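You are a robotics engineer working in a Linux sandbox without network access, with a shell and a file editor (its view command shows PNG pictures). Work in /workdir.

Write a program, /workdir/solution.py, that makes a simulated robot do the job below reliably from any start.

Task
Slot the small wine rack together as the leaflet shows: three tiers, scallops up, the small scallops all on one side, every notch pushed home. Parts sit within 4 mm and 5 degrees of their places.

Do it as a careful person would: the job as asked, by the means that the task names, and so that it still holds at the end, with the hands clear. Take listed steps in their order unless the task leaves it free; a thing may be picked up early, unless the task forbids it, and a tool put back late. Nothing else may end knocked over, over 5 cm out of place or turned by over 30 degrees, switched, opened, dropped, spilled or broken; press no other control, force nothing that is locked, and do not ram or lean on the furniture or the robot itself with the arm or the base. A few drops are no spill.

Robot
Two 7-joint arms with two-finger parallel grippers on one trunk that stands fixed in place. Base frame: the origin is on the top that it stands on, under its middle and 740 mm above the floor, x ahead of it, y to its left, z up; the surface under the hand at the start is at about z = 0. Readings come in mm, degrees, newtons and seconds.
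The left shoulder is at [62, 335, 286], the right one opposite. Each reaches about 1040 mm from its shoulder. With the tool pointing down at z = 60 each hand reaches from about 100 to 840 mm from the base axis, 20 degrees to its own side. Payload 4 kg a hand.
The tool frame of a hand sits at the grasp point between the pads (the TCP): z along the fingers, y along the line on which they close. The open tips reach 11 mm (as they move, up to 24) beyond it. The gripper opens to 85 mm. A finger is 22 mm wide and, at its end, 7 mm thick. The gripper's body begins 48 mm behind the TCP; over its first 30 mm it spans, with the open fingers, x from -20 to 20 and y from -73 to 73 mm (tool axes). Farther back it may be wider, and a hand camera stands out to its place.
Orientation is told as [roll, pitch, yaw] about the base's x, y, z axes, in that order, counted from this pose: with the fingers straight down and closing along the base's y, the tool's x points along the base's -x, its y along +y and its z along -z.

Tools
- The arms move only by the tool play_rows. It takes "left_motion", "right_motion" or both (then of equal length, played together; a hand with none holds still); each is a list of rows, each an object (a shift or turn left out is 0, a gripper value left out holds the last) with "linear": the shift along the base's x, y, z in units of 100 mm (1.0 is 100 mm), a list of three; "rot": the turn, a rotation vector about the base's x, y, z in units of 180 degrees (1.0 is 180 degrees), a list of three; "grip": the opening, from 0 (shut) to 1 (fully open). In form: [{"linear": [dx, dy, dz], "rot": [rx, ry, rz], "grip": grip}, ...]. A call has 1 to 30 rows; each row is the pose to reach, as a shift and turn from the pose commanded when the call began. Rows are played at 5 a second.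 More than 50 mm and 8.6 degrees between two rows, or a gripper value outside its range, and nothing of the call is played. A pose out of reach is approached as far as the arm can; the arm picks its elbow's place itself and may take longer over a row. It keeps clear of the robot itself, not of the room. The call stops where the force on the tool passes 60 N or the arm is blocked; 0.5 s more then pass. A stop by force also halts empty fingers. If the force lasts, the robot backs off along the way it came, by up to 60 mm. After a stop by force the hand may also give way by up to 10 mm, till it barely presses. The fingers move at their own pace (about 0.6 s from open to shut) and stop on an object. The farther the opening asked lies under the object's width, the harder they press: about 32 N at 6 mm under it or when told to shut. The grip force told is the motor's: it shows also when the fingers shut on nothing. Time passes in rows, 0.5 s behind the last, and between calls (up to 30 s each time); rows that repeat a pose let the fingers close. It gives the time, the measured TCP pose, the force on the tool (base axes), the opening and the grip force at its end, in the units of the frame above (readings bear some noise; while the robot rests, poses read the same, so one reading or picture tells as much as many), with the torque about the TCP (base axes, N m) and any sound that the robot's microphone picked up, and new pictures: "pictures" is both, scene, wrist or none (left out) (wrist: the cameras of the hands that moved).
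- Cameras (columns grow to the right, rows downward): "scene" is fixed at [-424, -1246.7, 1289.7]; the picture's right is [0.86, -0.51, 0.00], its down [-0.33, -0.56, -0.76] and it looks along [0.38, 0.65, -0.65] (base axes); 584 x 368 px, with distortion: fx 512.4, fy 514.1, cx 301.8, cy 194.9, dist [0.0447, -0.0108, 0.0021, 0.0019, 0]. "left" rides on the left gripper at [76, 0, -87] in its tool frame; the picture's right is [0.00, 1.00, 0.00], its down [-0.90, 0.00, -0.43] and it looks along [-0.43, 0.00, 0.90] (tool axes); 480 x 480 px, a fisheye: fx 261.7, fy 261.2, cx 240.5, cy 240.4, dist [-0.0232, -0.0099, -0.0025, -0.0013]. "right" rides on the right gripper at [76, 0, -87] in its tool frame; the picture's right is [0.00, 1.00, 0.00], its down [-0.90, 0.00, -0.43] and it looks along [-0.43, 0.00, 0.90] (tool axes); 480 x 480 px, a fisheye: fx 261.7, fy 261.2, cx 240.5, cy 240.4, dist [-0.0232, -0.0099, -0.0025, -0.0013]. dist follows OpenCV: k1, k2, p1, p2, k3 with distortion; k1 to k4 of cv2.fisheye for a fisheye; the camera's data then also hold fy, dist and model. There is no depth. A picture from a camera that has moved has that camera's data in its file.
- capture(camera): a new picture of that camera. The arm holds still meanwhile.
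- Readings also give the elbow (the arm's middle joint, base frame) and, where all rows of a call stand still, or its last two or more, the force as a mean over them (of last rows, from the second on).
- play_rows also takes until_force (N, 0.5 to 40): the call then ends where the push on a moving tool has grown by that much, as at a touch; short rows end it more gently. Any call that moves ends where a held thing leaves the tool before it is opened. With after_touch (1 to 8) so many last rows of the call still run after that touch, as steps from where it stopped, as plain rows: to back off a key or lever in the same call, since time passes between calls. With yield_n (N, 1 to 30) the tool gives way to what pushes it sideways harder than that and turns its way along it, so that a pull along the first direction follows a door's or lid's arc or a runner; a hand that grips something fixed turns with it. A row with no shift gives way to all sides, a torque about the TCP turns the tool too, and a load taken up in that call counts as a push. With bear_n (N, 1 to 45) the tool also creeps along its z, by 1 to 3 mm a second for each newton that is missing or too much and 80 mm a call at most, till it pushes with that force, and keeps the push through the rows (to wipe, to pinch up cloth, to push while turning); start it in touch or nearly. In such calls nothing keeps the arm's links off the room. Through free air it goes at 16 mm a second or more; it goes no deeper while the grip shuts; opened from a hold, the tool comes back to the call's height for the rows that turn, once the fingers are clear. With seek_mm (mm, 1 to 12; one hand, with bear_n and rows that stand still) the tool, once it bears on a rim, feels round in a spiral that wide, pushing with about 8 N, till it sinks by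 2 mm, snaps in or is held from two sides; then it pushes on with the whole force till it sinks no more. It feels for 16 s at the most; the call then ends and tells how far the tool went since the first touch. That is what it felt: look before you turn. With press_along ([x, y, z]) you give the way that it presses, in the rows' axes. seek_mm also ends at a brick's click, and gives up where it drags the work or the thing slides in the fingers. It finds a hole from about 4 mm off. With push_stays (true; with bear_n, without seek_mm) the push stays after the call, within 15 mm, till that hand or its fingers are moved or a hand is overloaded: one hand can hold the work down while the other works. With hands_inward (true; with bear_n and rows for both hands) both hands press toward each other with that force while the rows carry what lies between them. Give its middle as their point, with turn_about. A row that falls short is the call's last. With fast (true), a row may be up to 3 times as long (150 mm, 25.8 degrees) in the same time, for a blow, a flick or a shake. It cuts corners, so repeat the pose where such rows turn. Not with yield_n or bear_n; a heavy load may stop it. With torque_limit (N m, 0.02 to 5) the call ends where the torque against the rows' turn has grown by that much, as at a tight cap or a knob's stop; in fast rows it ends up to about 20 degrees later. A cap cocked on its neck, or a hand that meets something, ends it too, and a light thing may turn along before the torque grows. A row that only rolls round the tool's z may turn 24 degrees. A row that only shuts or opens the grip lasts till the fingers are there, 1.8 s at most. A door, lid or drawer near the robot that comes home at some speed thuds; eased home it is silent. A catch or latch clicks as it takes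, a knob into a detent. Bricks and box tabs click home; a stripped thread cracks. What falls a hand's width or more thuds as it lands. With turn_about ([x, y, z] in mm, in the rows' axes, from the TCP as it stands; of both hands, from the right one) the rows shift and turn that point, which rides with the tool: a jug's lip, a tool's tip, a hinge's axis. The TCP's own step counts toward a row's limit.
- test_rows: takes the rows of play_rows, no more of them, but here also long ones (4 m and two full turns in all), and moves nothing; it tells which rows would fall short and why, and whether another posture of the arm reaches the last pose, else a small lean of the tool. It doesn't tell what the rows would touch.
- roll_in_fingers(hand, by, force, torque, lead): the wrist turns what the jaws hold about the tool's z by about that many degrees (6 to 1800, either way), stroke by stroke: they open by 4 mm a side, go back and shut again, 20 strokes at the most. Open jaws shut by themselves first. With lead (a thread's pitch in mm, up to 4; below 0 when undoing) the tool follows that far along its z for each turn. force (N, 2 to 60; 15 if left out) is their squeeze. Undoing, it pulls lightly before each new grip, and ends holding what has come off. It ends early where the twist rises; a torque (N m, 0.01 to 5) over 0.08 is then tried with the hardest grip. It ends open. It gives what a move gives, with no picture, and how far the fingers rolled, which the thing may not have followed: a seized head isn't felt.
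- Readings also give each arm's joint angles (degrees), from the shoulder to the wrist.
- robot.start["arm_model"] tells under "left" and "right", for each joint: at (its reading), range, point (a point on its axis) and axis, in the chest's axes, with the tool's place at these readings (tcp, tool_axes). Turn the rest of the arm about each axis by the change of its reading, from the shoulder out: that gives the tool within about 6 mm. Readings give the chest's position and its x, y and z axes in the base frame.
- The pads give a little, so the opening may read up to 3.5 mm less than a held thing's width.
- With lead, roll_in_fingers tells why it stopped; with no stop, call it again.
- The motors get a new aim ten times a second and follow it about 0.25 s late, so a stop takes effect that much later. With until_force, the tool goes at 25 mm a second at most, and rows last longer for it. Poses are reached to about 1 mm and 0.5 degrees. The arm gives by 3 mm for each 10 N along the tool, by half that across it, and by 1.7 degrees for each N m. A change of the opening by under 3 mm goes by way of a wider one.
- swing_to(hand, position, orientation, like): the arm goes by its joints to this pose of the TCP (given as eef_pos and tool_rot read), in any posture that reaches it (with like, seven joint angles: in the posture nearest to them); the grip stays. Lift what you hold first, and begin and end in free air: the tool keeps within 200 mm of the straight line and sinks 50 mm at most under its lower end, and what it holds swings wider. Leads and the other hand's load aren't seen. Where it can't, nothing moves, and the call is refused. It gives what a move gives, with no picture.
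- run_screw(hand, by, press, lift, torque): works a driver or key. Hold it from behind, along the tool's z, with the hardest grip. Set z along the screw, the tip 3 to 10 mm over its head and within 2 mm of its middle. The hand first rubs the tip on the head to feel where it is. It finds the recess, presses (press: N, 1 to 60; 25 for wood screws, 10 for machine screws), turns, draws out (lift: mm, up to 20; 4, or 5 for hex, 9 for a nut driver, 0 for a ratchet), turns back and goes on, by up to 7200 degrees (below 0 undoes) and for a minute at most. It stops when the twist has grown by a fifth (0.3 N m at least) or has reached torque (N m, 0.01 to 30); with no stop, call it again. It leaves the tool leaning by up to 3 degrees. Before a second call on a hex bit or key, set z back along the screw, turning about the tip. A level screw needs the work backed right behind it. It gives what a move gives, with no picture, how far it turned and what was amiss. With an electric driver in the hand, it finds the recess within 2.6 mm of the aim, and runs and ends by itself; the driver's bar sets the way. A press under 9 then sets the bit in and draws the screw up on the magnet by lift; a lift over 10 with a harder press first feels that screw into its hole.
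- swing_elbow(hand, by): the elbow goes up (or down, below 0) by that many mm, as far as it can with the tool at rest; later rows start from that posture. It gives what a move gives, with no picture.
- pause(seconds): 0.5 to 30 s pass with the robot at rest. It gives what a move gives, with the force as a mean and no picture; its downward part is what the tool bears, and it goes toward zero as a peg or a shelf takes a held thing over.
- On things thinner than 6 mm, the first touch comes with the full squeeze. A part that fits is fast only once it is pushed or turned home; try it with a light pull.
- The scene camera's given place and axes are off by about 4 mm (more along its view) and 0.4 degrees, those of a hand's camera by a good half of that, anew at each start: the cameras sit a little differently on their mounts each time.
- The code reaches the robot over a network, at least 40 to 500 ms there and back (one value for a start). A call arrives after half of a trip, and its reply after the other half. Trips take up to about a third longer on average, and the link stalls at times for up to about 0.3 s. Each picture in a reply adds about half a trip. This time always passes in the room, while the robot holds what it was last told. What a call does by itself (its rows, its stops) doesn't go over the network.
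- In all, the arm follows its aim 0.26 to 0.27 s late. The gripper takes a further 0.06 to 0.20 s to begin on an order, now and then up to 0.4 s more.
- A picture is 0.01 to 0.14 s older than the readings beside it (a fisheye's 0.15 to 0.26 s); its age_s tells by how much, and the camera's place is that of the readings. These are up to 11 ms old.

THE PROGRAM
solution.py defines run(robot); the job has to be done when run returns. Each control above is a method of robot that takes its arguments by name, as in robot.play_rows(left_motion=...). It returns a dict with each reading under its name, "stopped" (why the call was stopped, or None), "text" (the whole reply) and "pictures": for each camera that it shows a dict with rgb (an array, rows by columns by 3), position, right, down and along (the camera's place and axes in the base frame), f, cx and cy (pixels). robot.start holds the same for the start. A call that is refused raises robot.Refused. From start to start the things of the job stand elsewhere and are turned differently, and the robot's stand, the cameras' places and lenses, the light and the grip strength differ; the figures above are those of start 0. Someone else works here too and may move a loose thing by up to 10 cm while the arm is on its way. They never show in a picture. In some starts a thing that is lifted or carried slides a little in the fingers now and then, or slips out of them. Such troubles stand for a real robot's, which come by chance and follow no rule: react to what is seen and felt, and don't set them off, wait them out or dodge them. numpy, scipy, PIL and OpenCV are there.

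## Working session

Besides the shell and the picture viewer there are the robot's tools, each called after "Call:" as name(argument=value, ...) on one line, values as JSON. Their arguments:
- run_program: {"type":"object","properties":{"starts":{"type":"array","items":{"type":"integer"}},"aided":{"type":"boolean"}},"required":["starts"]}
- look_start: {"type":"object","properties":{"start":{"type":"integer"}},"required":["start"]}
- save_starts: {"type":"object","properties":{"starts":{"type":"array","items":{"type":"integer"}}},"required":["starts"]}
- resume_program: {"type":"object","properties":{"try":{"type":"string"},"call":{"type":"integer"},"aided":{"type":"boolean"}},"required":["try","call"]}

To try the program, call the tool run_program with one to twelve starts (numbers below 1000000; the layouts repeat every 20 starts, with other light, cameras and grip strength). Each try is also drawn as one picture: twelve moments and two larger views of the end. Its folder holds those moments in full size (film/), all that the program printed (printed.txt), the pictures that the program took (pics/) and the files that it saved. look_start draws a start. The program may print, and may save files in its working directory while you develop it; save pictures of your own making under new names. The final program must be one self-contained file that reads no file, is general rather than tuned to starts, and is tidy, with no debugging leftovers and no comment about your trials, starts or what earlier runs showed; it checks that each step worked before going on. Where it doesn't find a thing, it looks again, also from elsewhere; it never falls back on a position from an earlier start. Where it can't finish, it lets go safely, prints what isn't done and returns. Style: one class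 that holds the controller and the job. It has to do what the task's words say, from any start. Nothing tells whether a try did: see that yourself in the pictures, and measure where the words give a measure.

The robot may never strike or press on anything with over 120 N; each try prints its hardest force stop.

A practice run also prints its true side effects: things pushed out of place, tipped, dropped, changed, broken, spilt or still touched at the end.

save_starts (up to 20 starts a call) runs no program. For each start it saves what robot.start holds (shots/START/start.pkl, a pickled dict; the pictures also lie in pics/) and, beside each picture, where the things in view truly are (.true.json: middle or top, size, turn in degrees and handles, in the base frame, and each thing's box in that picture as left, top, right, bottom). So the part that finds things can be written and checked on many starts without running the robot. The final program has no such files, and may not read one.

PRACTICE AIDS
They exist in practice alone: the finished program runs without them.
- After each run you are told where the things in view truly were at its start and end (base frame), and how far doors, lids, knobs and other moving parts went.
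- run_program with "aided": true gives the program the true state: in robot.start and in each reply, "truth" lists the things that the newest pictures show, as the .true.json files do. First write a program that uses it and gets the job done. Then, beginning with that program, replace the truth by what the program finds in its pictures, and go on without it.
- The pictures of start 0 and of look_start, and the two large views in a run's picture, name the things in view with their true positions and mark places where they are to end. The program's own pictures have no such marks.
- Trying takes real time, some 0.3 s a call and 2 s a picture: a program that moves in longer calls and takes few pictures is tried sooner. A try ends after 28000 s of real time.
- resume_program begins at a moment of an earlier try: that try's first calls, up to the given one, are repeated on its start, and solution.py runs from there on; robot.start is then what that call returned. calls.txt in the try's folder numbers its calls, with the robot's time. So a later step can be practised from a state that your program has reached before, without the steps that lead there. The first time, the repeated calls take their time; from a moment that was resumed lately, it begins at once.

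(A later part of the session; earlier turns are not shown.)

Call:
run_program(starts=[0,5,6,10,11,12])

```text
start 0: the program ran to its end; ended at 182 s after 58 calls; force stops 0; side effects: none; picture: runs/017_start0/film.png
truly, at the start (base frame, mm): low foot middle [270.0, 131.0, 17.0], turned -26.0 degrees; low foot middle [162.0, -197.0, 17.0], turned 14.0 degrees; neck rail middle [234.0, -40.0, 22.0], turned 29.0 degrees; bottle rail middle [383.0, 451.0, 22.0], turned 10.0 degrees; tall side middle [368.0, -307.0, 51.0], turned -1.0 degrees; tall side middle [342.0, -346.0, 51.0], turned 1.0 degrees; neck rail middle [265.0, 225.0, 22.0], turned 175.0 degrees; bottle rail middle [260.0, 273.0, 22.0], turned 0.0 degrees; tall side middle [325.0, -417.0, 51.0], turned -12.0 degrees; tall side middle [236.0, -515.0, 51.0], turned -1.0 degrees; neck rail middle [382.0, 326.0, 22.0], turned -2.0 degrees; bottle rail middle [372.0, 373.0, 22.0], turned 4.0 degrees; leaflet middle [527.0, 19.0, 133.0], turned -87.0 degrees
truly, at the end (base frame, mm): low foot middle [270.0, 131.0, 17.0], turned -26.0 degrees; low foot middle [225.0, -465.0, 17.0], turned -2.0 degrees; neck rail middle [234.0, -40.0, 22.0], turned 29.0 degrees; bottle rail middle [383.0, 451.0, 22.0], turned 10.0 degrees; tall side middle [368.0, -307.0, 51.0], turned -1.0 degrees; tall side middle [420.0, -601.0, 51.0], turned 0.0 degrees; neck rail middle [265.0, 225.0, 22.0], turned 175.0 degrees; bottle rail middle [260.0, 273.0, 22.0], turned 0.0 degrees; tall side middle [325.0, -417.0, 51.0], turned -12.0 degrees; tall side middle [236.0, -515.0, 51.0], turned -1.0 degrees; neck rail middle [382.0, 326.0, 22.0], turned -2.0 degrees; bottle rail middle [372.0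, 373.0, 22.0], turned 4.0 degrees; hanging loop middle [310.0, -770.0, 27.0], turned -90.0 degrees; brass crown middle [330.0, -850.0, 12.0], turned -90.0 degrees; candle sleeve middle [238.0, -837.0, 29.0], turned -90.0 degrees; candle sleeve middle [172.0, -804.0, 29.0], turned -90.0 degrees
test over 12 0

start 5: the program ran to its end; ended at 369 s after 137 calls; force stops 0; side effects: none; picture: runs/017_start5/film.png
truly, at the start (base frame, mm): low foot middle [323.0, 180.0, 17.0], turned 178.0 degrees; low foot middle [376.0, 99.0, 17.0], turned -1.0 degrees; neck rail middle [273.0, 257.0, 22.0], turned 17.0 degrees; bottle rail middle [320.0, 335.0, 22.0], turned 0.0 degrees; tall side middle [326.0, -28.0, 51.0], turned 20.0 degrees; tall side middle [277.0, -119.0, 51.0], turned -13.0 degrees; neck rail middle [298.0, 380.0, 22.0], turned -4.0 degrees; bottle rail middle [335.0, 429.0, 22.0], turned 2.0 degrees; tall side middle [272.0, -239.0, 51.0], turned 26.0 degrees; tall side middle [301.0, -369.0, 51.0], turned -28.0 degrees; neck rail middle [409.0, 473.0, 22.0], turned 1.0 degrees; bottle rail middle [286.0, 557.0, 22.0], turned -167.0 degrees; leaflet middle [601.0, 193.0, 133.0], turned -91.0 degrees
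truly, at the end (base frame, mm): low foot middle [323.0, 181.0, 17.0], turned 179.0 degrees; low foot middle [538.0, -300.0, 17.0], turned 45.0 degrees; neck rail middle [273.0, 257.0, 22.0], turned 17.0 degrees; bottle rail middle [320.0, 335.0, 22.0], turned 0.0 degrees; tall side middle [326.0, -28.0, 51.0], turned 20.0 degrees; tall side middle [277.0, -119.0, 51.0], turned -13.0 degrees; neck rail middle [298.0, 380.0, 22.0], turned -4.0 degrees; bottle rail middle [240.0, 638.0, 22.0], turned 0.0 degrees; tall side middle [272.0, -239.0, 51.0], turned 26.0 degrees; tall side middle [301.0, -369.0, 51.0], turned -28.0 degrees; neck rail middle [409.0, 473.0, 22.0], turned 1.0 degrees; bottle rail middle [286.0, 557.0, 22.0], turned -167.0 degrees; leaflet middle [601.0, 193.0, 133.0], turned -91.0 degrees; hanging loop middle [360.0, -620.0, 27.0], turned -90.0 degrees; candle sleeve middle [222.0, -654.0, 29.0], turned -90.0 degrees; candle sleeve middle [288.0, -687.0, 29.0], turned -90.0 degrees
test over 12 0

start 6: the program ran to its end; ended at 667 s after 191 calls; force stops 0; side effects: none; picture: runs/017_start6/film.png
truly, at the start (base frame, mm): low foot middle [245.0, -138.0, 17.0], turned 176.0 degrees; low foot middle [244.0, -249.0, 17.0], turned -9.0 degrees; neck rail middle [284.0, 27.0, 22.0], turned -3.0 degrees; bottle rail middle [359.0, 74.0, 22.0], turned 1.0 degrees; tall side middle [221.0, -386.0, 51.0], turned 0.0 degrees; tall side middle [355.0, -476.0, 51.0], turned -1.0 degrees; neck rail middle [313.0, 122.0, 22.0], turned 0.0 degrees; bottle rail middle [376.0, 179.0, 22.0], turned -7.0 degrees; tall side middle [326.0, -524.0, 51.0], turned -2.0 degrees; tall side middle [292.0, -594.0, 51.0], turned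 4.0 degrees; neck rail middle [334.0, 238.0, 22.0], turned 2.0 degrees; bottle rail middle [349.0, 354.0, 22.0], turned 169.0 degrees; leaflet middle [583.0, -262.0, 133.0], turned -91.0 degrees
truly, at the end (base frame, mm): low foot middle [245.0, -138.0, 17.0], turned 176.0 degrees; low foot middle [244.0, -249.0, 17.0], turned -9.0 degrees; neck rail middle [352.0, 154.0, 22.0], turned -7.0 degrees; bottle rail middle [359.0, 73.0, 22.0], turned 1.0 degrees; tall side middle [221.0, -386.0, 51.0], turned 0.0 degrees; tall side middle [240.0, -469.0, 51.0], turned 0.0 degrees; neck rail middle [581.0, 171.0, 22.0], turned 90.0 degrees; bottle rail middle [377.0, 179.0, 22.0], turned -7.0 degrees; tall side middle [321.0, -530.0, 51.0], turned 180.0 degrees; tall side middle [560.0, -609.0, 51.0], turned 135.0 degrees; neck rail middle [334.0, 238.0, 22.0], turned 2.0 degrees; bottle rail middle [349.0, 354.0, 22.0], turned 169.0 degrees; leaflet middle [593.0, -257.0, 133.0], turned -88.0 degrees
test over 12 0

start 10: the program ran to its end; ended at 201 s after 73 calls; force stops 0; side effects: none; picture: runs/017_start10/film.png
truly, at the start (base frame, mm): low foot middle [383.0, -1.0, 17.0], turned 8.0 degrees; low foot middle [234.0, -169.0, 17.0], turned -31.0 degrees; neck rail middle [354.0, 88.0, 22.0], turned 0.0 degrees; bottle rail middle [265.0, 161.0, 22.0], turned -164.0 degrees; tall side middle [274.0, -361.0, 51.0], turned -2.0 degrees; tall side middle [252.0, -317.0, 51.0], turned 3.0 degrees; neck rail middle [357.0, 419.0, 22.0], turned 162.0 degrees; bottle rail middle [320.0, 235.0, 22.0], turned 0.0 degrees; tall side middle [357.0, -414.0, 51.0], turned -1.0 degrees; tall side middle [236.0, -559.0, 51.0], turned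 1.0 degrees; neck rail middle [394.0, 285.0, 22.0], turned 7.0 degrees; bottle rail middle [330.0, 340.0, 22.0], turned -1.0 degrees; leaflet middle [619.0, -100.0, 133.0], turned -90.0 degrees
truly, at the end (base frame, mm): low foot middle [383.0, -1.0, 17.0], turned 8.0 degrees; low foot middle [352.0, 54.0, 17.0], turned -4.0 degrees; neck rail middle [354.0, 88.0, 22.0], turned 0.0 degrees; bottle rail middle [265.0, 161.0, 22.0], turned -164.0 degrees; tall side middle [274.0, -361.0, 51.0], turned -2.0 degrees; tall side middle [252.0, -317.0, 51.0], turned 3.0 degrees; neck rail middle [357.0, 419.0, 22.0], turned 162.0 degrees; bottle rail middle [320.0, 235.0, 22.0], turned 0.0 degrees; tall side middle [357.0, -414.0, 51.0], turned -1.0 degrees; tall side middle [236.0, -559.0, 51.0], turned 1.0 degrees; neck rail middle [539.0, 315.0, 22.0], turned 90.0 degrees; bottle rail middle [330.0, 340.0, 22.0], turned -1.0 degrees; leaflet middle [619.0, -100.0, 133.0], turned -90.0 degrees
test over 12 0

start 11: the program ran to its end; ended at 562 s after 219 calls; force stops 0; side effects: none; picture: runs/017_start11/film.png
truly, at the start (base frame, mm): low foot middle [318.0, 53.0, 17.0], turned 178.0 degrees; low foot middle [285.0, -168.0, 17.0], turned 15.0 degrees; neck rail middle [260.0, -42.0, 22.0], turned -19.0 degrees; bottle rail middle [324.0, 200.0, 22.0], turned -162.0 degrees; tall side middle [299.0, -247.0, 51.0], turned 5.0 degrees; tall side middle [386.0, -317.0, 51.0], turned -1.0 degrees; neck rail middle [389.0, 509.0, 22.0], turned 170.0 degrees; bottle rail middle [422.0, 318.0, 22.0], turned -170.0 degrees; tall side middle [329.0, -383.0, 51.0], turned 0.0 degrees; tall side middle [384.0, -457.0, 51.0], turned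 15.0 degrees; neck rail middle [383.0, 379.0, 22.0], turned 0.0 degrees; bottle rail middle [293.0, 430.0, 22.0], turned 173.0 degrees; leaflet middle [593.0, 16.0, 133.0], turned -89.0 degrees
truly, at the end (base frame, mm): low foot middle [160.0, 240.0, 17.0], turned -135.0 degrees; low foot middle [285.0, -168.0, 17.0], turned 15.0 degrees; neck rail middle [312.0, 119.0, 9.0], turned -2.0 degrees; bottle rail middle [324.0, 201.0, 22.0], turned -163.0 degrees; tall side middle [299.0, -247.0, 51.0], turned 5.0 degrees; tall side middle [386.0, -317.0, 51.0], turned -1.0 degrees; neck rail middle [389.0, 509.0, 22.0], turned 170.0 degrees; bottle rail middle [421.0, 318.0, 22.0], turned -170.0 degrees; tall side middle [329.0, -383.0, 51.0], turned 0.0 degrees; tall side middle [384.0, -457.0, 51.0], turned 15.0 degrees; neck rail middle [383.0, 379.0, 22.0], turned 0.0 degrees; bottle rail middle [293.0, 430.0, 22.0], turned 173.0 degrees
test over 12 1

start 12: the program ran to its end; ended at 432 s after 122 calls; force stops 0; side effects: none; picture: runs/017_start12/film.png
truly, at the start (base frame, mm): low foot middle [298.0, -96.0, 17.0], turned -172.0 degrees; low foot middle [328.0, -160.0, 17.0], turned -6.0 degrees; neck rail middle [298.0, -35.0, 22.0], turned -179.0 degrees; bottle rail middle [301.0, 73.0, 22.0], turned -14.0 degrees; tall side middle [231.0, -236.0, 51.0], turned 9.0 degrees; tall side middle [359.0, -306.0, 51.0], turned -1.0 degrees; neck rail middle [255.0, 217.0, 22.0], turned 22.0 degrees; bottle rail middle [426.0, 332.0, 22.0], turned 179.0 degrees; tall side middle [318.0, -368.0, 51.0], turned -13.0 degrees; tall side middle [315.0, -461.0, 51.0], turned 4.0 degrees; neck rail middle [305.0, 409.0, 22.0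], turned -6.0 degrees; bottle rail middle [332.0, 518.0, 22.0], turned 154.0 degrees; leaflet middle [606.0, 54.0, 133.0], turned -87.0 degrees
truly, at the end (base frame, mm): low foot middle [420.0, -541.0, 17.0], turned -1.0 degrees; low foot middle [328.0, -160.0, 17.0], turned -6.0 degrees; neck rail middle [298.0, -35.0, 22.0], turned -179.0 degrees; bottle rail middle [301.0, 73.0, 22.0], turned -14.0 degrees; tall side middle [231.0, -236.0, 51.0], turned 9.0 degrees; tall side middle [359.0, -306.0, 51.0], turned -1.0 degrees; neck rail middle [161.0, 180.0, 22.0], turned 45.0 degrees; bottle rail middle [426.0, 332.0, 22.0], turned 179.0 degrees; tall side middle [318.0, -368.0, 51.0], turned -13.0 degrees; tall side middle [315.0, -461.0, 51.0], turned 4.0 degrees; neck rail middle [305.0, 409.0, 22.0], turned -6.0 degrees; bottle rail middle [332.0, 518.0, 22.0], turned 154.0 degrees; leaflet middle [606.0, 54.0, 133.0], turned -87.0 degrees; hanging loop middle [360.0, -720.0, 27.0], turned -90.0 degrees; candle sleeve middle [222.0, -754.0, 29.0], turned -90.0 degrees; candle sleeve middle [288.0, -787.0, 29.0], turned -90.0 degrees
test over 12 0
```

```bash
cd /workdir/runs; for s in 0 5 6 10 11 12; do echo == $s; grep -v "lying?\|calib\|UNW\|slot\|fill\|flip?\|  held\|  down\|misfit\|corners 1.0 0.3" 017_start$s/debug.txt | cut -c1-150 | sed 's/\(survey [0-9.]* [0-9]*\).*/\1/; s/stopped in row.*changed.*/touch/; s/ w \([0-9.]*\) .*/ w \1/' | head -64; done
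```

```text
== 0
survey 29.7 12
  pick 50.6 [-0.3 -0.5 -0.  -0.   0.  -0.1] 0.86 surprise 0
DROPPED foot [ 229.5 -470.9  130. ]
survey 90.4 12
  pick 107.2 [-0.5 -0.5 -0.  -0.   0.  -0.1] 0.74 surprise 0
DROPPED side [ 311.7 -417.4  130. ]
FALLEN side [ 311.4 -419.4  152.8] [0. 0. 1.] 0.72
survey 142.9 12
MOVE 142.9 side right [ 311.4 -419.2] -> [ 420.  -599.3    0. ] 0 PARK hold [ 0.   0.  91.2] 0 0 1.2
  pick 164.2 [ 1.   0.4  1.5  0.3 -0.9 -0. ] 0.74 surprise 0
== 5
survey 37.2 12
  pick 59.5 [-0.  -0.4 -0.  -0.  -0.  -0. ] 0.71 surprise 0
DROPPED foot [338.1 169.7 130. ]
FALLEN foot [341.5 149.9   9. ] [-0.  1.  0.] 0.81
survey 105.8 12
  pick 124.5 [-0.3 -0.4 -0.  -0.   0.  -0.1] 0.87 surprise 63
DROPPED bottle [324.3 302.1 130. ]
FALLEN foot [341.4 150.3   9. ] [-0.  1. -0.] 0.81
FALLEN bottle [321.6 301.7  65.9] [0. 0. 1.] 0.81
survey 166.3 12
MOVE 166.3 foot right [340.7 167.1] -> [ 540.  -224.3    9. ] 0 PARK hold [95.3 19.5 41.7] 20 20 20.0
  pick 200.3 [ 1.1  0.   0.7 -0.  -0.3 -0. ] 0.74 surprise 0
  RIGHT 208.6 [ 1.6  1.3 -0.3  0.1  0.4  0.3] 0.59 w 15.3
  SET [ 0.7  2.  -0.9  0.1  0.2 -0. ] [-0.1, -0.8, 0.1] touch
FALLEN bottle [321.5 301.7  65.6] [-0. -0.  1.] 0.81
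FALLEN foot [ 538.5 -240.1    9. ] [-0.  1.  0.] 0.78
survey 253.4 12
MOVE 253.4 bottle left [321.5 301.6] -> [240.  638.9   0. ] 0 PARK hold [ 0.   0.  33.2] 0 0 2.0
  pick 277.9 [ 0.3 -0.1 -0.1  0.3  0.3 -0. ] 0.83 surprise 52
MOVE 297.9 foot right [ 538.5 -223.3] -> [ 540.  -301.1    0. ] 45 PARK hold [95.3 18.6 47.1] 40 50 13.7
  pick 310.9 [ 0.4  0.   0.1  0.  -0.1  0. ] 0.71 surprise 0
  RIGHT 318.9 [ 1.2  2.4  0.4  6.8 -0.3  1.6] 0.65 w 15.3
  RIGHT 323.0 [-0.3 -2.3  0.6 -6.9  0.2 -1. ] 0.65 w 15.3
  RIGHT 326.0 [-0.  -1.8 -0.5 -0.2  0.2 -0.7] 0.68 w 15.3
  SET [ 0.1  0.4  0.2 -0.1 -0.  -0.1] [0.8, 0.2, 1.0] touch
survey 368.9 12
== 6
survey 33.3 12
  pick 53.6 [-0.2 -0.2  0.  -0.   0.  -0. ] 0.68 surprise 0
DROPPED side [ 336.9 -462.1  130. ]
FALLEN side [ 380.3 -484.8   25.5] [-0.  -0.9  0.4] 0.78
FALLEN side [ 322.2 -586.6    9. ] [-0.  1. -0.] 0.63
FALLEN side [ 354.4 -536.7   26.9] [-0.   0.9  0.4] 0.79
survey 89.7 12
  pick 117.7 [ 0.1 -0.5 -0.  -0.  -0.   0. ] 0.83 surprise 78
DROPPED neck [347.1 163.7 130. ]
FALLEN side [ 380.3 -484.8   24.9] [0.  0.9 0.4] 0.8
FALLEN side [ 354.4 -536.7   26.7] [-0.   0.9  0.4] 0.77
FALLEN side [ 322.1 -586.8    9. ] [-0.  1. -0.] 0.89
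FALLEN neck [313.  103.2  21.3] [ 0.  -0.7  0.7] 0.67
survey 154.0 12
MOVE 154.0 side right [ 357.2 -489.2] -> [ 160.  -548.4    0. ] -90 PARK hold [ 95.3  19.4 112.7] 9 60 14.1
  pick 198.1 [ 0.1  2.1  0.9 -0.5 -0.1  1.1] 0.59 surprise 0
  RIGHT 206.7 [0. 0. 0. 0. 0. 0.] 0.3 w 15.4
  RIGHT 211.0 [0. 0. 0. 0. 0. 0.] 0.3 w 15.4
  RIGHT 214.2 [0. 0. 0. 0. 0. 0.] 0.22 w 15.4
  SET [ 0.   0.8 -6.3  0.1 -0.  -0.2] [-0.1, 0.7, -1.9] touch
FALLEN side [ 384.1 -463.9    9. ] [ 0. -1.  0.] 0.82
FALLEN side [ 322.7 -587.3    9. ] [-0.  1.  0.] 0.82
FALLEN side [ 167.4 -547.3   18.2] [0.  1.  0.2] 0.8
FALLEN neck [313.1 102.8  21.2] [ 0.  -0.7  0.7] 0.7
survey 250.5 12
MOVE 250.5 side right [ 383.8 -413.1] -> [ 560.  -608.4    0. ] 135 PARK hold [ 95.3  19.4 112.7] 30 60 16.2
  pick 293.5 [ 0.1  0.   0.5 -0.   0.1 -0. ] 0.67 surprise 0
  RIGHT 302.5 [  0.1 -10.1   2.1  -5.4   0.    2.4] 0.67 w 15.5
  RIGHT 313.3 [ 0.8 -9.8 -1.  -3.7 -0.4  0.4] 0.7 w 15.5
  RIGHT 316.5 [ 3.   1.8 -3.3  0.2 -1.9 -0.6] 0.7 w 15.5
  SET [-1.3 -0.8  0.7 -0.1  0.1 -0.3] [-0.4, -0.6, -0.3] touch
FALLEN side [ 322.6 -586.9    9. ] [ 0. -1.  0.] 0.82
FALLEN side [ 167.3 -547.2   18.3] [0.  1.  0.2] 0.8
FALLEN neck [312.9 103.   21.1] [-0.   0.7  0.7] 0.67
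FALLEN side [ 560.2 -608.6   50.8] [-0.  0.  1.] 0.9
survey 358.2 12
MOVE 358.2 side right [ 117.5 -550.3] -> [ 240.  -468.4    0. ] 180 PARK hold [-95.3  19.5 109.7] 9 70 16.5
  pick 400.5 [-0.8 -0.5  0.  -0.2 -0.   0. ] 0.87 surprise 0
  RIGHT 409.4 [ 0.2 -7.6  0.9 -5.6 -0.4 -1.4] 0.69 w 15.7
  RIGHT 413.8 [ 0.7 -1.8  0.8 -0.3 -0.4 -0.4] 0.62 w 15.7
  RIGHT 417.0 [-2.2  1.5 -2.6  1.5  1.3  0.8] 0.67 w 15.7
  SET [ 0.  -0.8  0.2 -0.1 -0.1 -0.2] [0.0, 0.1, -0.2] touch
FALLEN side [ 322.8 -586.6    9. ] [0. 1. 0.] 0.84
FALLEN neck [313.1 103.2  21.2] [-0.   0.7  0.7] 0.7
FALLEN side [ 560.6 -608.9   50.8] [0. 0. 1.] 0.86
survey 452.9 12
MOVE 452.9 side right [ 326.1 -535.9] -> [ 320.  -528.4    0. ] 180 PARK hold [ 95.3  19.5 109.7] 20 70 15.4
  pick 492.0 [ 0.1  0.   0.9 -0.  -0.1 -0. ] 0.74 surprise 0
  RIGHT 501.3 [-0.6 -7.6  1.6 -2.5  0.6  1.7] 0.73 w 15.3
  RIGHT 509.1 [-0.4 -2.9  0.4 -1.   0.1  0.4] 0.7 w 15.3
  RIGHT 512.4 [ 2.2 -0.3 -3.2 -2.1 -1.4 -0.7] 0.72 w 15.3
  SET [-0.3 -0.5  0.5 -0.2  0.2 -0.3] [-0.4, -0.3, 0.7] touch
FALLEN neck [312.8 103.   20.9] [ 0.  -0.7  0.7] 0.69
FALLEN side [ 559.9 -609.2   50.8] [ 0. -0.  1.] 0.87
survey 547.8 12
MOVE 547.8 neck left [312.6 118.8] -> [580.  171.6   0. ] 90 PARK hold [-128.8   14.6   59.5] 17 30 15.5
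  pick 573.4 [ 0.2  0.   0.5 -0.3 -0.1  0.1] 0.68 surprise 0
  RIGHT 581.3 [0. 0. 0. 0. 0. 0.] 0.44 w 14.5
  RIGHT 587.0 [-0.1 -1.2 -1.   0.5  0.3 -0.9] 0.7 w 14.5
  RIGHT 589.2 [ 0.3  0.3 -1.2  0.2  0.6  0.1] 0.65 w 14.5
  SET [-0.2 -0.4 -0.4 -0.1  0.  -0.2] [-0.5, 0.4, 0.5] touch
FALLEN side [ 559.9 -609.1   50.8] [-0. -0.  1.] 0.86
survey 623.4 11
survey 666.7 12
== 10
survey 33.1 12
  pick 54.8 [-0.6 -0.2  0.  -0.   0.  -0.1] 0.83 surprise 0
DROPPED neck [346.9 245.2 130. ]
FALLEN neck [356.6 247.1  59.4] [ 0.3 -0.1  1. ] 0.81
survey 95.5 12
  pick 114.1 [ 0.1 -0.1  0.  -0.  -0.   0. ] 0.78 surprise 0
DROPPED foot [352.9  52.1 130. ]
FALLEN neck [356.5 247.2  59.6] [-0.3  0.1  1. ] 0.81
survey 155.3 12
MOVE 155.3 neck left [350.2 247.3] -> [540.  315.5   0. ] 90 PARK hold [ 0.   0.  43.2] 17 0 2.9
  pick 176.5 [ 0.1 -0.8  0.4 -0.6  0.1 -0.1] 0.76 surprise 0
== 11
survey 33.6 12
  pick 55.4 [-0.1 -0.5 -0.  -0.   0.   0. ] 0.78 surprise 0
DROPPED neck [300.3  70.9 130. ]
FALLEN neck [312.5 118.9   9. ] [ 0. -1. -0.] 0.86
survey 100.1 12
  pick 119.7 [ 0.  -0.5  0.   0.   0.  -0.2] 0.82 surprise 0
DROPPED foot [422.1 284.5 130. ]
FALLEN neck [312.3 119.2   9. ] [ 0. -1. -0.] 0.85
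FALLEN foot [423.6 287.8  37.5] [0.2 0.6 0.8] 0.73
survey 164.3 12
MOVE 164.3 foot left [417.2 280.4] -> [160.  239.3   0. ] -135 PARK hold [95.3 14.6 49.5] 12 30 15.3
  pick 193.9 [-0.4  0.4 -0.2  0.1  0.2 -0.1] 0.77 surprise 0
  RIGHT 202.0 [ 0.4 -0.5  0.7 -0.6 -0.3  0.3] 0.68 w 15.2
  RIGHT 207.6 [-0.1 -0.2 -0.1  0.5  0.2 -0.2] 0.7 w 15.2
  RIGHT 209.9 [-0.  -0.   0.   0.   0.1 -0.1] 0.71 w 15.2
  SET [ 0.3 -0.4 -0.1  0.  -0.2 -0.1] [-0.2, -0.8, 0.5] touch
FALLEN neck [312.3 119.1   9. ] [ 0. -1. -0.] 0.85
survey 249.8 12
MOVE 249.8 foot right [160.7 239.7] -> [160.  239.3   0. ] 45 PARK hold [ 0.  0. 29.] 0 0 0.6
  pick 274.1 [-0.5 -1.   0.  -0.  -0.  -0.1] 0.81 surprise 0
MOVE 293.0 foot right [160.  239.5] -> [160.  239.3   0. ] 45 PARK hold [ 0.  0. 29.] 0 0 0.6
  pick 296.8 [ 0.   0.3  0.  -0.   0.  -0.1] 0.76 surprise 0
MOVE 315.3 foot right [159.9 239.7] -> [160.  239.3   0. ] 45 PARK hold [ 0.  0. 29.] 0 0 0.6
  pick 319.1 [ 0.1  0.   0.  -0.   0.   0.1] 0.77 surprise 0
MOVE 337.6 foot right [159.7 239.9] -> [160.  239.3   0. ] 45 PARK hold [ 0.  0. 29.] 0 0 0.6
  pick 341.3 [-0.2 -0.3  0.  -0.  -0.  -0.1] 0.8 surprise 0
MOVE 359.9 foot right [159.8 239.5] -> [160.  239.3   0. ] 45 PARK hold [ 0.  0. 29.] 0 0 0.6
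  pick 363.6 [-0.1  0.1  0.  -0.   0.  -0.1] 0.77 surprise 0
MOVE 382.1 foot right [160.3 240. ] -> [160.  239.3   0. ] 45 PARK hold [ 0.  0. 29.] 0 0 0.6
  pick 385.8 [ 0.   0.2  0.   0.  -0.  -0.2] 0.78 surprise 0
MOVE 404.0 foot right [160.4 239.9] -> [160.  239.3   0. ] 45 PARK hold [ 0.  0. 29.] 0 0 0.6
  pick 407.6 [ 0.2  0.4  0.  -0.   0.  -0.1] 0.77 surprise 0
MOVE 426.2 foot right [159.2 239.1] -> [160.  239.3   0. ] 45 PARK hold [ 0.  0. 29.] 0 0 0.6
  pick 429.9 [ 0.3  0.2  0.   0.   0.  -0.1] 0.81 surprise 0
MOVE 448.7 foot right [159.9 240.2] -> [160.  239.3   0. ] 45 PARK hold [ 0.  0. 29.] 0 0 0.6
  pick 452.2 [-0.3 -0.2  0.  -0.   0.  -0.1] 0.76 surprise 0
MOVE 470.6 foot right [160.4 239.1] -> [160.  239.3   0. ] 45 PARK hold [ 0.  0. 29.] 0 0 0.6
  pick 474.6 [-0.  -0.   0.  -0.  -0.   0.1] 0.75 surprise 0
MOVE 492.9 foot right [159.8 239.2] -> [160.  239.3   0. ] 45 PARK hold [ 0.  0. 29.] 0 0 0.6
  pick 496.5 [ 0.1  0.4  0.   0.  -0.  -0.1] 0.74 surprise 0
MOVE 515.2 foot right [160.1 239.5] -> [160.  239.3   0. ] 45 PARK hold [ 0.  0. 29.] 0 0 0.6
  pick 518.9 [ 0.6  0.7  0.  -0.   0.  -0.1] 0.8 surprise 0
MOVE 539.6 foot right [160.  239.6] -> [160.  239.3   0. ] 45 PARK hold [ 0.  0. 29.] 0 0 0.6
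  pick 543.6 [-0.1  0.2  0.  -0.   0.  -0.1] 0.74 surprise 0
== 12
survey 39.9 12
  pick 63.9 [ 0.4 -0.2 -0.  -0.   0.   0.1] 0.75 surprise 0
DROPPED neck [301.   86.8 130. ]
FALLEN neck [290.6 125.3  37.3] [-0.2 -1.   0.2] 0.84
survey 106.7 12
  pick 127.8 [-0.1 -0.8 -0.  -0.  -0.  -0.2] 0.83 surprise 0
DROPPED foot [312.  162.7 130. ]
FALLEN foot [339.8 285.7   9. ] [ 0. -1. -0.] 0.85
FALLEN neck [291.9 126.2  37.1] [-0.2 -1.   0.2] 0.82
survey 172.5 12
MOVE 172.5 foot right [346.  301.3] -> [ 540.  -556.8    9. ] 180 PARK hold [-95.3  19.5  41.7] 20 20 23.0
  pick 204.2 [ 0.1 -0.   0.7 -0.   0.   0. ] 0.8 surprise 0
  RIGHT 213.7 [-0.3  4.6 -0.9  6.7  0.   0. ] 0.59 w 15.2
  SET [ 0.3  4.1 -0.1  6.9 -0.3 -0.1] [0.5, -0.6, -0.4] touch
FALLEN neck [291.8 126.3  37.1] [-0.2 -1.   0.2] 0.83
FALLEN foot [ 539.1 -539.     9. ] [-0. -1.  0.] 0.84
survey 264.7 12
MOVE 264.7 neck left [302.6 107.8] -> [160. 180.   0.] -135 PARK hold [-128.8   19.4   54.7] 22 60 14.6
  pick 290.9 [ 0.4  0.3  0.1  0.4  0.2 -0.6] 0.79 surprise 0
  RIGHT 300.3 [ 0.5 -1.7 -0.1 -0.1 -0.2 -0.4] 0.69 w 14.3
  RIGHT 304.0 [ 0.  -1.3  0.2 -0.4 -0.1 -0.2] 0.72 w 14.3
  RIGHT 307.8 [ 0.  -1.   0.1 -1.6 -0.  -0. ] 0.66 w 14.3
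  SET [-0.6 -0.   0.7 -0.2 -0.1  0.1] [-0.2, 0.2, 1.0] touch
FALLEN foot [ 539.  -538.4    9. ] [ 0. -1.  0.] 0.83
survey 350.1 12
MOVE 350.1 foot right [ 538.9 -555.2] -> [ 420. -540.    0.] 180 PARK hold [-95.3  18.6  47.1] 40 50 15.3
  pick 372.2 [ 0.  -0.  -1.1  0.  -0.   0. ] 0.83 surprise 0
  RIGHT 381.7 [-0.6  0.4  0.9  0.3  0.  -0.5] 0.61 w 15.3
  RIGHT 385.0 [ 0.5 10.4  0.2 21.3 -0.1  0.6] 0.66 w 15.3
  RIGHT 389.1 [ -0.4 -11.1   3.6 -21.4   0.1   0.5] 0.66 w 15.3
  SET [ 0.3  0.5  0.7  0.  -0.1 -0.2] [0.3, -0.1, 0.9] touch
survey 431.9 12
```

```bash
cd /workdir/dev && ls && wc -l src/*.py && cat src/00_head.py src/05_init.py
```

```text
base.py
both.sh
build.py
cam.py
e1.py
e2.py
e3.py
e4.py
ed.py
ev.py
kin.py
layouts.py
mktest.py
mont.py
new.py
off.py
pics.py
rec.py
replay.py
sol_run010.py
sol_run015.py
sol_x2.py
sol_x3.py
sol_x4.py
src
st.py
sv.py
t1.py
t10.py
t11.py
t12.py
t13.py
t14.py
t15.py
t16.py
t17.py
t18.py
t2.py
t20.py
t21.py
t22.py
t23.py
t24.py
t25.py
t26.py
t27.py
t3.py
t4.py
t5.py
t6.py
t7.py
t8.py
t9.py
vt.py
x1.py
x2.py
x3.py
x4.py
  155 src/00_head.py
   14 src/05_init.py
  126 src/10_motion.py
  196 src/15_room.py
  248 src/20_vision.py
   46 src/30_survey.py
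  307 src/35_find.py
  290 src/40_plan.py
  299 src/50_job.py
 1681 total
"""Slot the small wine rack together with two arms, guided by the hand cameras and by touch."""
from collections import Counter
from contextlib import suppress
from types import SimpleNamespace as Record

import cv2
import numpy as np
from scipy.linalg import block_diag
from scipy.ndimage import gaussian_filter, maximum_filter
from scipy.spatial.transform import Rotation

HANDS = ("left", "right")

# Boards, in mm.  A board's own frame: x along it, y across it, z up from the middle of its lower edge.
THICK = 18.0
NOTCH_WIDTH, NOTCH_DEPTH, NOTCH_INSET, LEAD_IN, CORNER = 19.4, 11.0, 24.0, 0.7, 5.0
EAR, SCALLOP_AT = NOTCH_INSET - NOTCH_WIDTH / 2, 48.0
BOARDS = {  # length, height, notched below, scallop (half width, depth)
    "foot": (205.0, 33.6, False, None),
    "side": (205.0, 101.6, True, None),
    "neck": (272.0, 43.6, True, (16.7, 14.0)),
    "bottle": (272.0, 43.6, True, (35.8, 20.0)),
}
STOCK = ["side"] * 4 + ["neck"] * 3 + ["bottle"] * 3 + ["foot"] * 2
TIERS = [("foot", "foot"), ("neck", "bottle"), ("side", "side"), ("neck", "bottle"), ("side", "side"), ("neck", "bottle")]
LEVELS = [0.0, 12.0, 34.0, 114.0, 136.0, 216.0]
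OVERLAP = 2 * NOTCH_DEPTH

# How far a fit may take a board from its expected pose: shifts (mm) and turns (degrees) in its own frame.
STANDING_GIVE = np.array([9.0, 9.0, 0.01, 0.001, 0.001, 5.0])
LYING_GIVE = np.array([9.0, 0.01, 9.0, 0.001, 5.0, 0.001])
FALLEN_GIVE = np.array([9.0, 9.0, 9.0, 15.0, 5.0, 5.0])
RACK_GIVE = np.array([1.0, 1.0, 0.01, 0.2, 0.001, 0.5])
FIRM_GIVE = np.array([2.0, 0.05, 0.1, 0.05, 0.05, 0.05])
HELD_GIVE = np.array([4.0, 0.3, 4.0, 0.2, 4.0, 0.2])
PERCHED_GIVE = np.array([4.0, 4.0, 4.0, 2.0, 2.0, 2.0])
# The same for a camera on its mount, with the blur of its edges (pixels): at first, and from one fit to the next.
MOUNT_GIVE = np.array([2.0, 2.0, 2.0, 0.25, 0.25, 0.25, 0.3])
MOUNT_WANDER = np.array([0.2, 0.2, 0.2, 0.02, 0.02, 0.02, 0.08])

# The table, and the leaflet that leans on it.  Drawings: from and to across the sheet, from and to up its slope.
TABLE_WIDTH, TABLE_BACK, TABLE_FRONT, GRID = 1200.0, -70.0, 700.0, 3.0
SHEET_WIDTH, SHEET_HEIGHT, SHEET_LEAN, SHEET_DEPTH = 420.0, 297.0, 27.0, 193.0
DRAWINGS = [(70, 133, 25, 88), (-145, -55, 18, 28), (-145, -55, 73, 83), (-65, -55, 18, 83), (-145, -135, 18, 83),
            (120, 182, 110, 160), (22, 72, 110, 160), (-76, -28, 110, 160)]

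# Hands.
SHOULDERS = {"left": np.array([60.0, 330.0, 286.0]), "right": np.array([60.0, -330.0, 286.0])}
UPPER_ARM, FOREARM, WRIST_TO_TCP, FULL_OPENING = 421.0, 314.5, 309.5, 85.0
FINGER_WIDTH, ELBOW_RADIUS, WALL_GAP = 22.0, 67.0, 30.0
TOOL_DOWN = np.diag([-1.0, 1.0, -1.0])
LENS_AT = np.array([75.85, 0.0, -87.0])
LENS_AXES = np.array([[0.0, -0.9026, -0.4305], [1.0, 0.0, 0.0], [0.0, -0.4305, 0.9026]])
SURVEY_HEIGHT, SURVEY_STEP, TRAVEL_HEIGHT = 300.0, 118.0, 140.0
HEADROOM, SLIDE_ROOM, APPROACH, SLANT = 24.0, 24.0, 36.0, 42.0
TOUCH, PUSH, GIVE_PER_NEWTON = 6.0, 12.0, 0.3
SWEEPS = [  # stations: x, step along the table, z, yaw
    [(280, 1, 300, -90)] + [(255, step, 300, -180) for step in range(5)] + [(255, 3.5, 180, -180)],
    [(380, step, 340, -180) for step in (3.5, 2.5, 1.5, 0.5)] + [(300, step, 340, -90) for step in (1.5, 3)]]
NUDGES = [(0, 0, 0), (0, 0, 0), (0, 1, 0), (0, -1, 0), (1, 0, 0), (-1, 0, 0), (0, 0, 0.5), (0, 0, -0.5)]
MOST_MOVES, TALL = 40, 2000.0
DETOURS = [(bulge, timing) for bulge in ((0, 0), (40, 0), (0, -60), (40, -60), (90, 0), (90, -120), (-40, 0))
           for timing in (0.0, 0.5, -0.5)]
HAND_SECTIONS = [  # in the tool frame: z from and to, x from and to, half width from and to
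    (24, 18, -11, 11, 21, 26), (18, -11, -11, 11, 26, 27), (-11, -20, -17, 17, 28, 47), (-20, -70, -23, 23, 47, 69),
    (-70, -80, -23, 23, 69, 69), (-72, -135, -58, 46, 46, 46), (-76, -135, 46, 100, 17, 17),
    (-135, -170, -50, 80, 49, 49), (-170, -260, -50, 50, 50, 50), (-260, -360, -62, 62, 62, 62)]


def debug(*a): print(*a, file=open('debug.txt', 'a'))  #DBG
def frame(axes=np.eye(3), origin=(0.0, 0.0, 0.0)):
    pose = np.eye(4)
    pose[:3, :3], pose[:3, 3] = axes, origin
    return pose


def turn(axis, degrees):
    return Rotation.from_euler(axis, degrees, degrees=True).as_matrix()


def upright(x, y, yaw, z=0.0):
    return frame(turn("z", yaw), (x, y, z))


def tool_pose(x, y, z, yaw, tilt=0.0):
    """The tool pointing down, then tilted about the line on which its fingers close."""
    return frame(turn("z", yaw) @ TOOL_DOWN @ turn("y", -tilt), (x, y, z))


def twist(values):
    """The pose for a shift (mm) and a rotation vector (degrees)."""
    return frame(Rotation.from_rotvec(values[3:], degrees=True).as_matrix(), values[:3])


def untwist(pose):
    return np.r_[pose[:3, 3], Rotation.from_matrix(pose[:3, :3]).as_rotvec(degrees=True)]


def inverse(pose):
    return frame(pose[:3, :3].T, -pose[:3, :3].T @ pose[:3, 3])


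def apply(pose, points):
    return np.asarray(points, float) @ pose[:3, :3].T + pose[:3, 3]


def yaw_of(pose):
    return np.degrees(np.arctan2(pose[1, 0], pose[0, 0]))


def wrap(angle, period=360.0):
    return (angle + period / 2) % period - period / 2


def raised(pose, by):
    return frame(pose[:3, :3], pose[:3, 3] + (0, 0, by))


def both_ways(pose):
    """A board's pose, and the same with its ends exchanged."""
    return pose, pose @ frame(turn("z", 180))


def lean_of(pose):
    """The angle between the pose's z axis and the plumb line."""
    return np.degrees(np.arccos(min(abs(pose[2, 2]), 1.0)))


def standing(pose):
    return pose[2, 2] > 0.9999 and abs(pose[2, 3]) < 1


def fallen(pose):
    return pose[2, 2] < 0.95


def by_ear(hold):
    """Whether the fingers close along the board, and not on its faces."""
    return abs(hold[0, 1]) > 0.5


def plain(hold):
    """Whether the fingers come over the board's top and close on its faces."""
    return not by_ear(hold) and hold[2, 2] < 0


def levelled(pose, lift=0.0):
    """The tool at the same place and heading, but pointing straight down."""
    return tool_pose(*pose[:3, 3] + (0, 0, lift), np.degrees(np.arctan2(-pose[0, 1], pose[1, 1])))


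def corners(xs, ys, zs):
    return np.stack(np.meshgrid(xs, ys, zs, indexing="ij"), axis=-1).reshape(-1, 3).astype(float)


    """The controller for both arms, and the job."""

    def __init__(self, robot):
        self.robot, self.state = robot, dict(robot.start, pictures=dict(robot.start["pictures"]))
        self.shapes = {kind: self.make_shape(kind) for kind in BOARDS}
        self.holds = {kind: self.make_holds(kind) for kind in BOARDS}
        self.ear_holds = {kind: self.make_ear_holds(kind) for kind in BOARDS}
        self.hand_points, self.slots = self.make_hand(), self.make_slots()
        self.aim = {hand: self.tool(hand) for hand in HANDS}
        self.mount = {hand: np.eye(4) for hand in HANDS}
        self.fringe = {hand: -0.4 for hand in HANDS}
        self.mount_trust = np.diag(np.tile(MOUNT_GIVE, 2) ** -2.0)
        self.parts, self.leaflet, self.site, self.table_left = [], None, None, TALL
        self.in_doubt, self.just_surveyed, self.failed_grips = False, False, []
```

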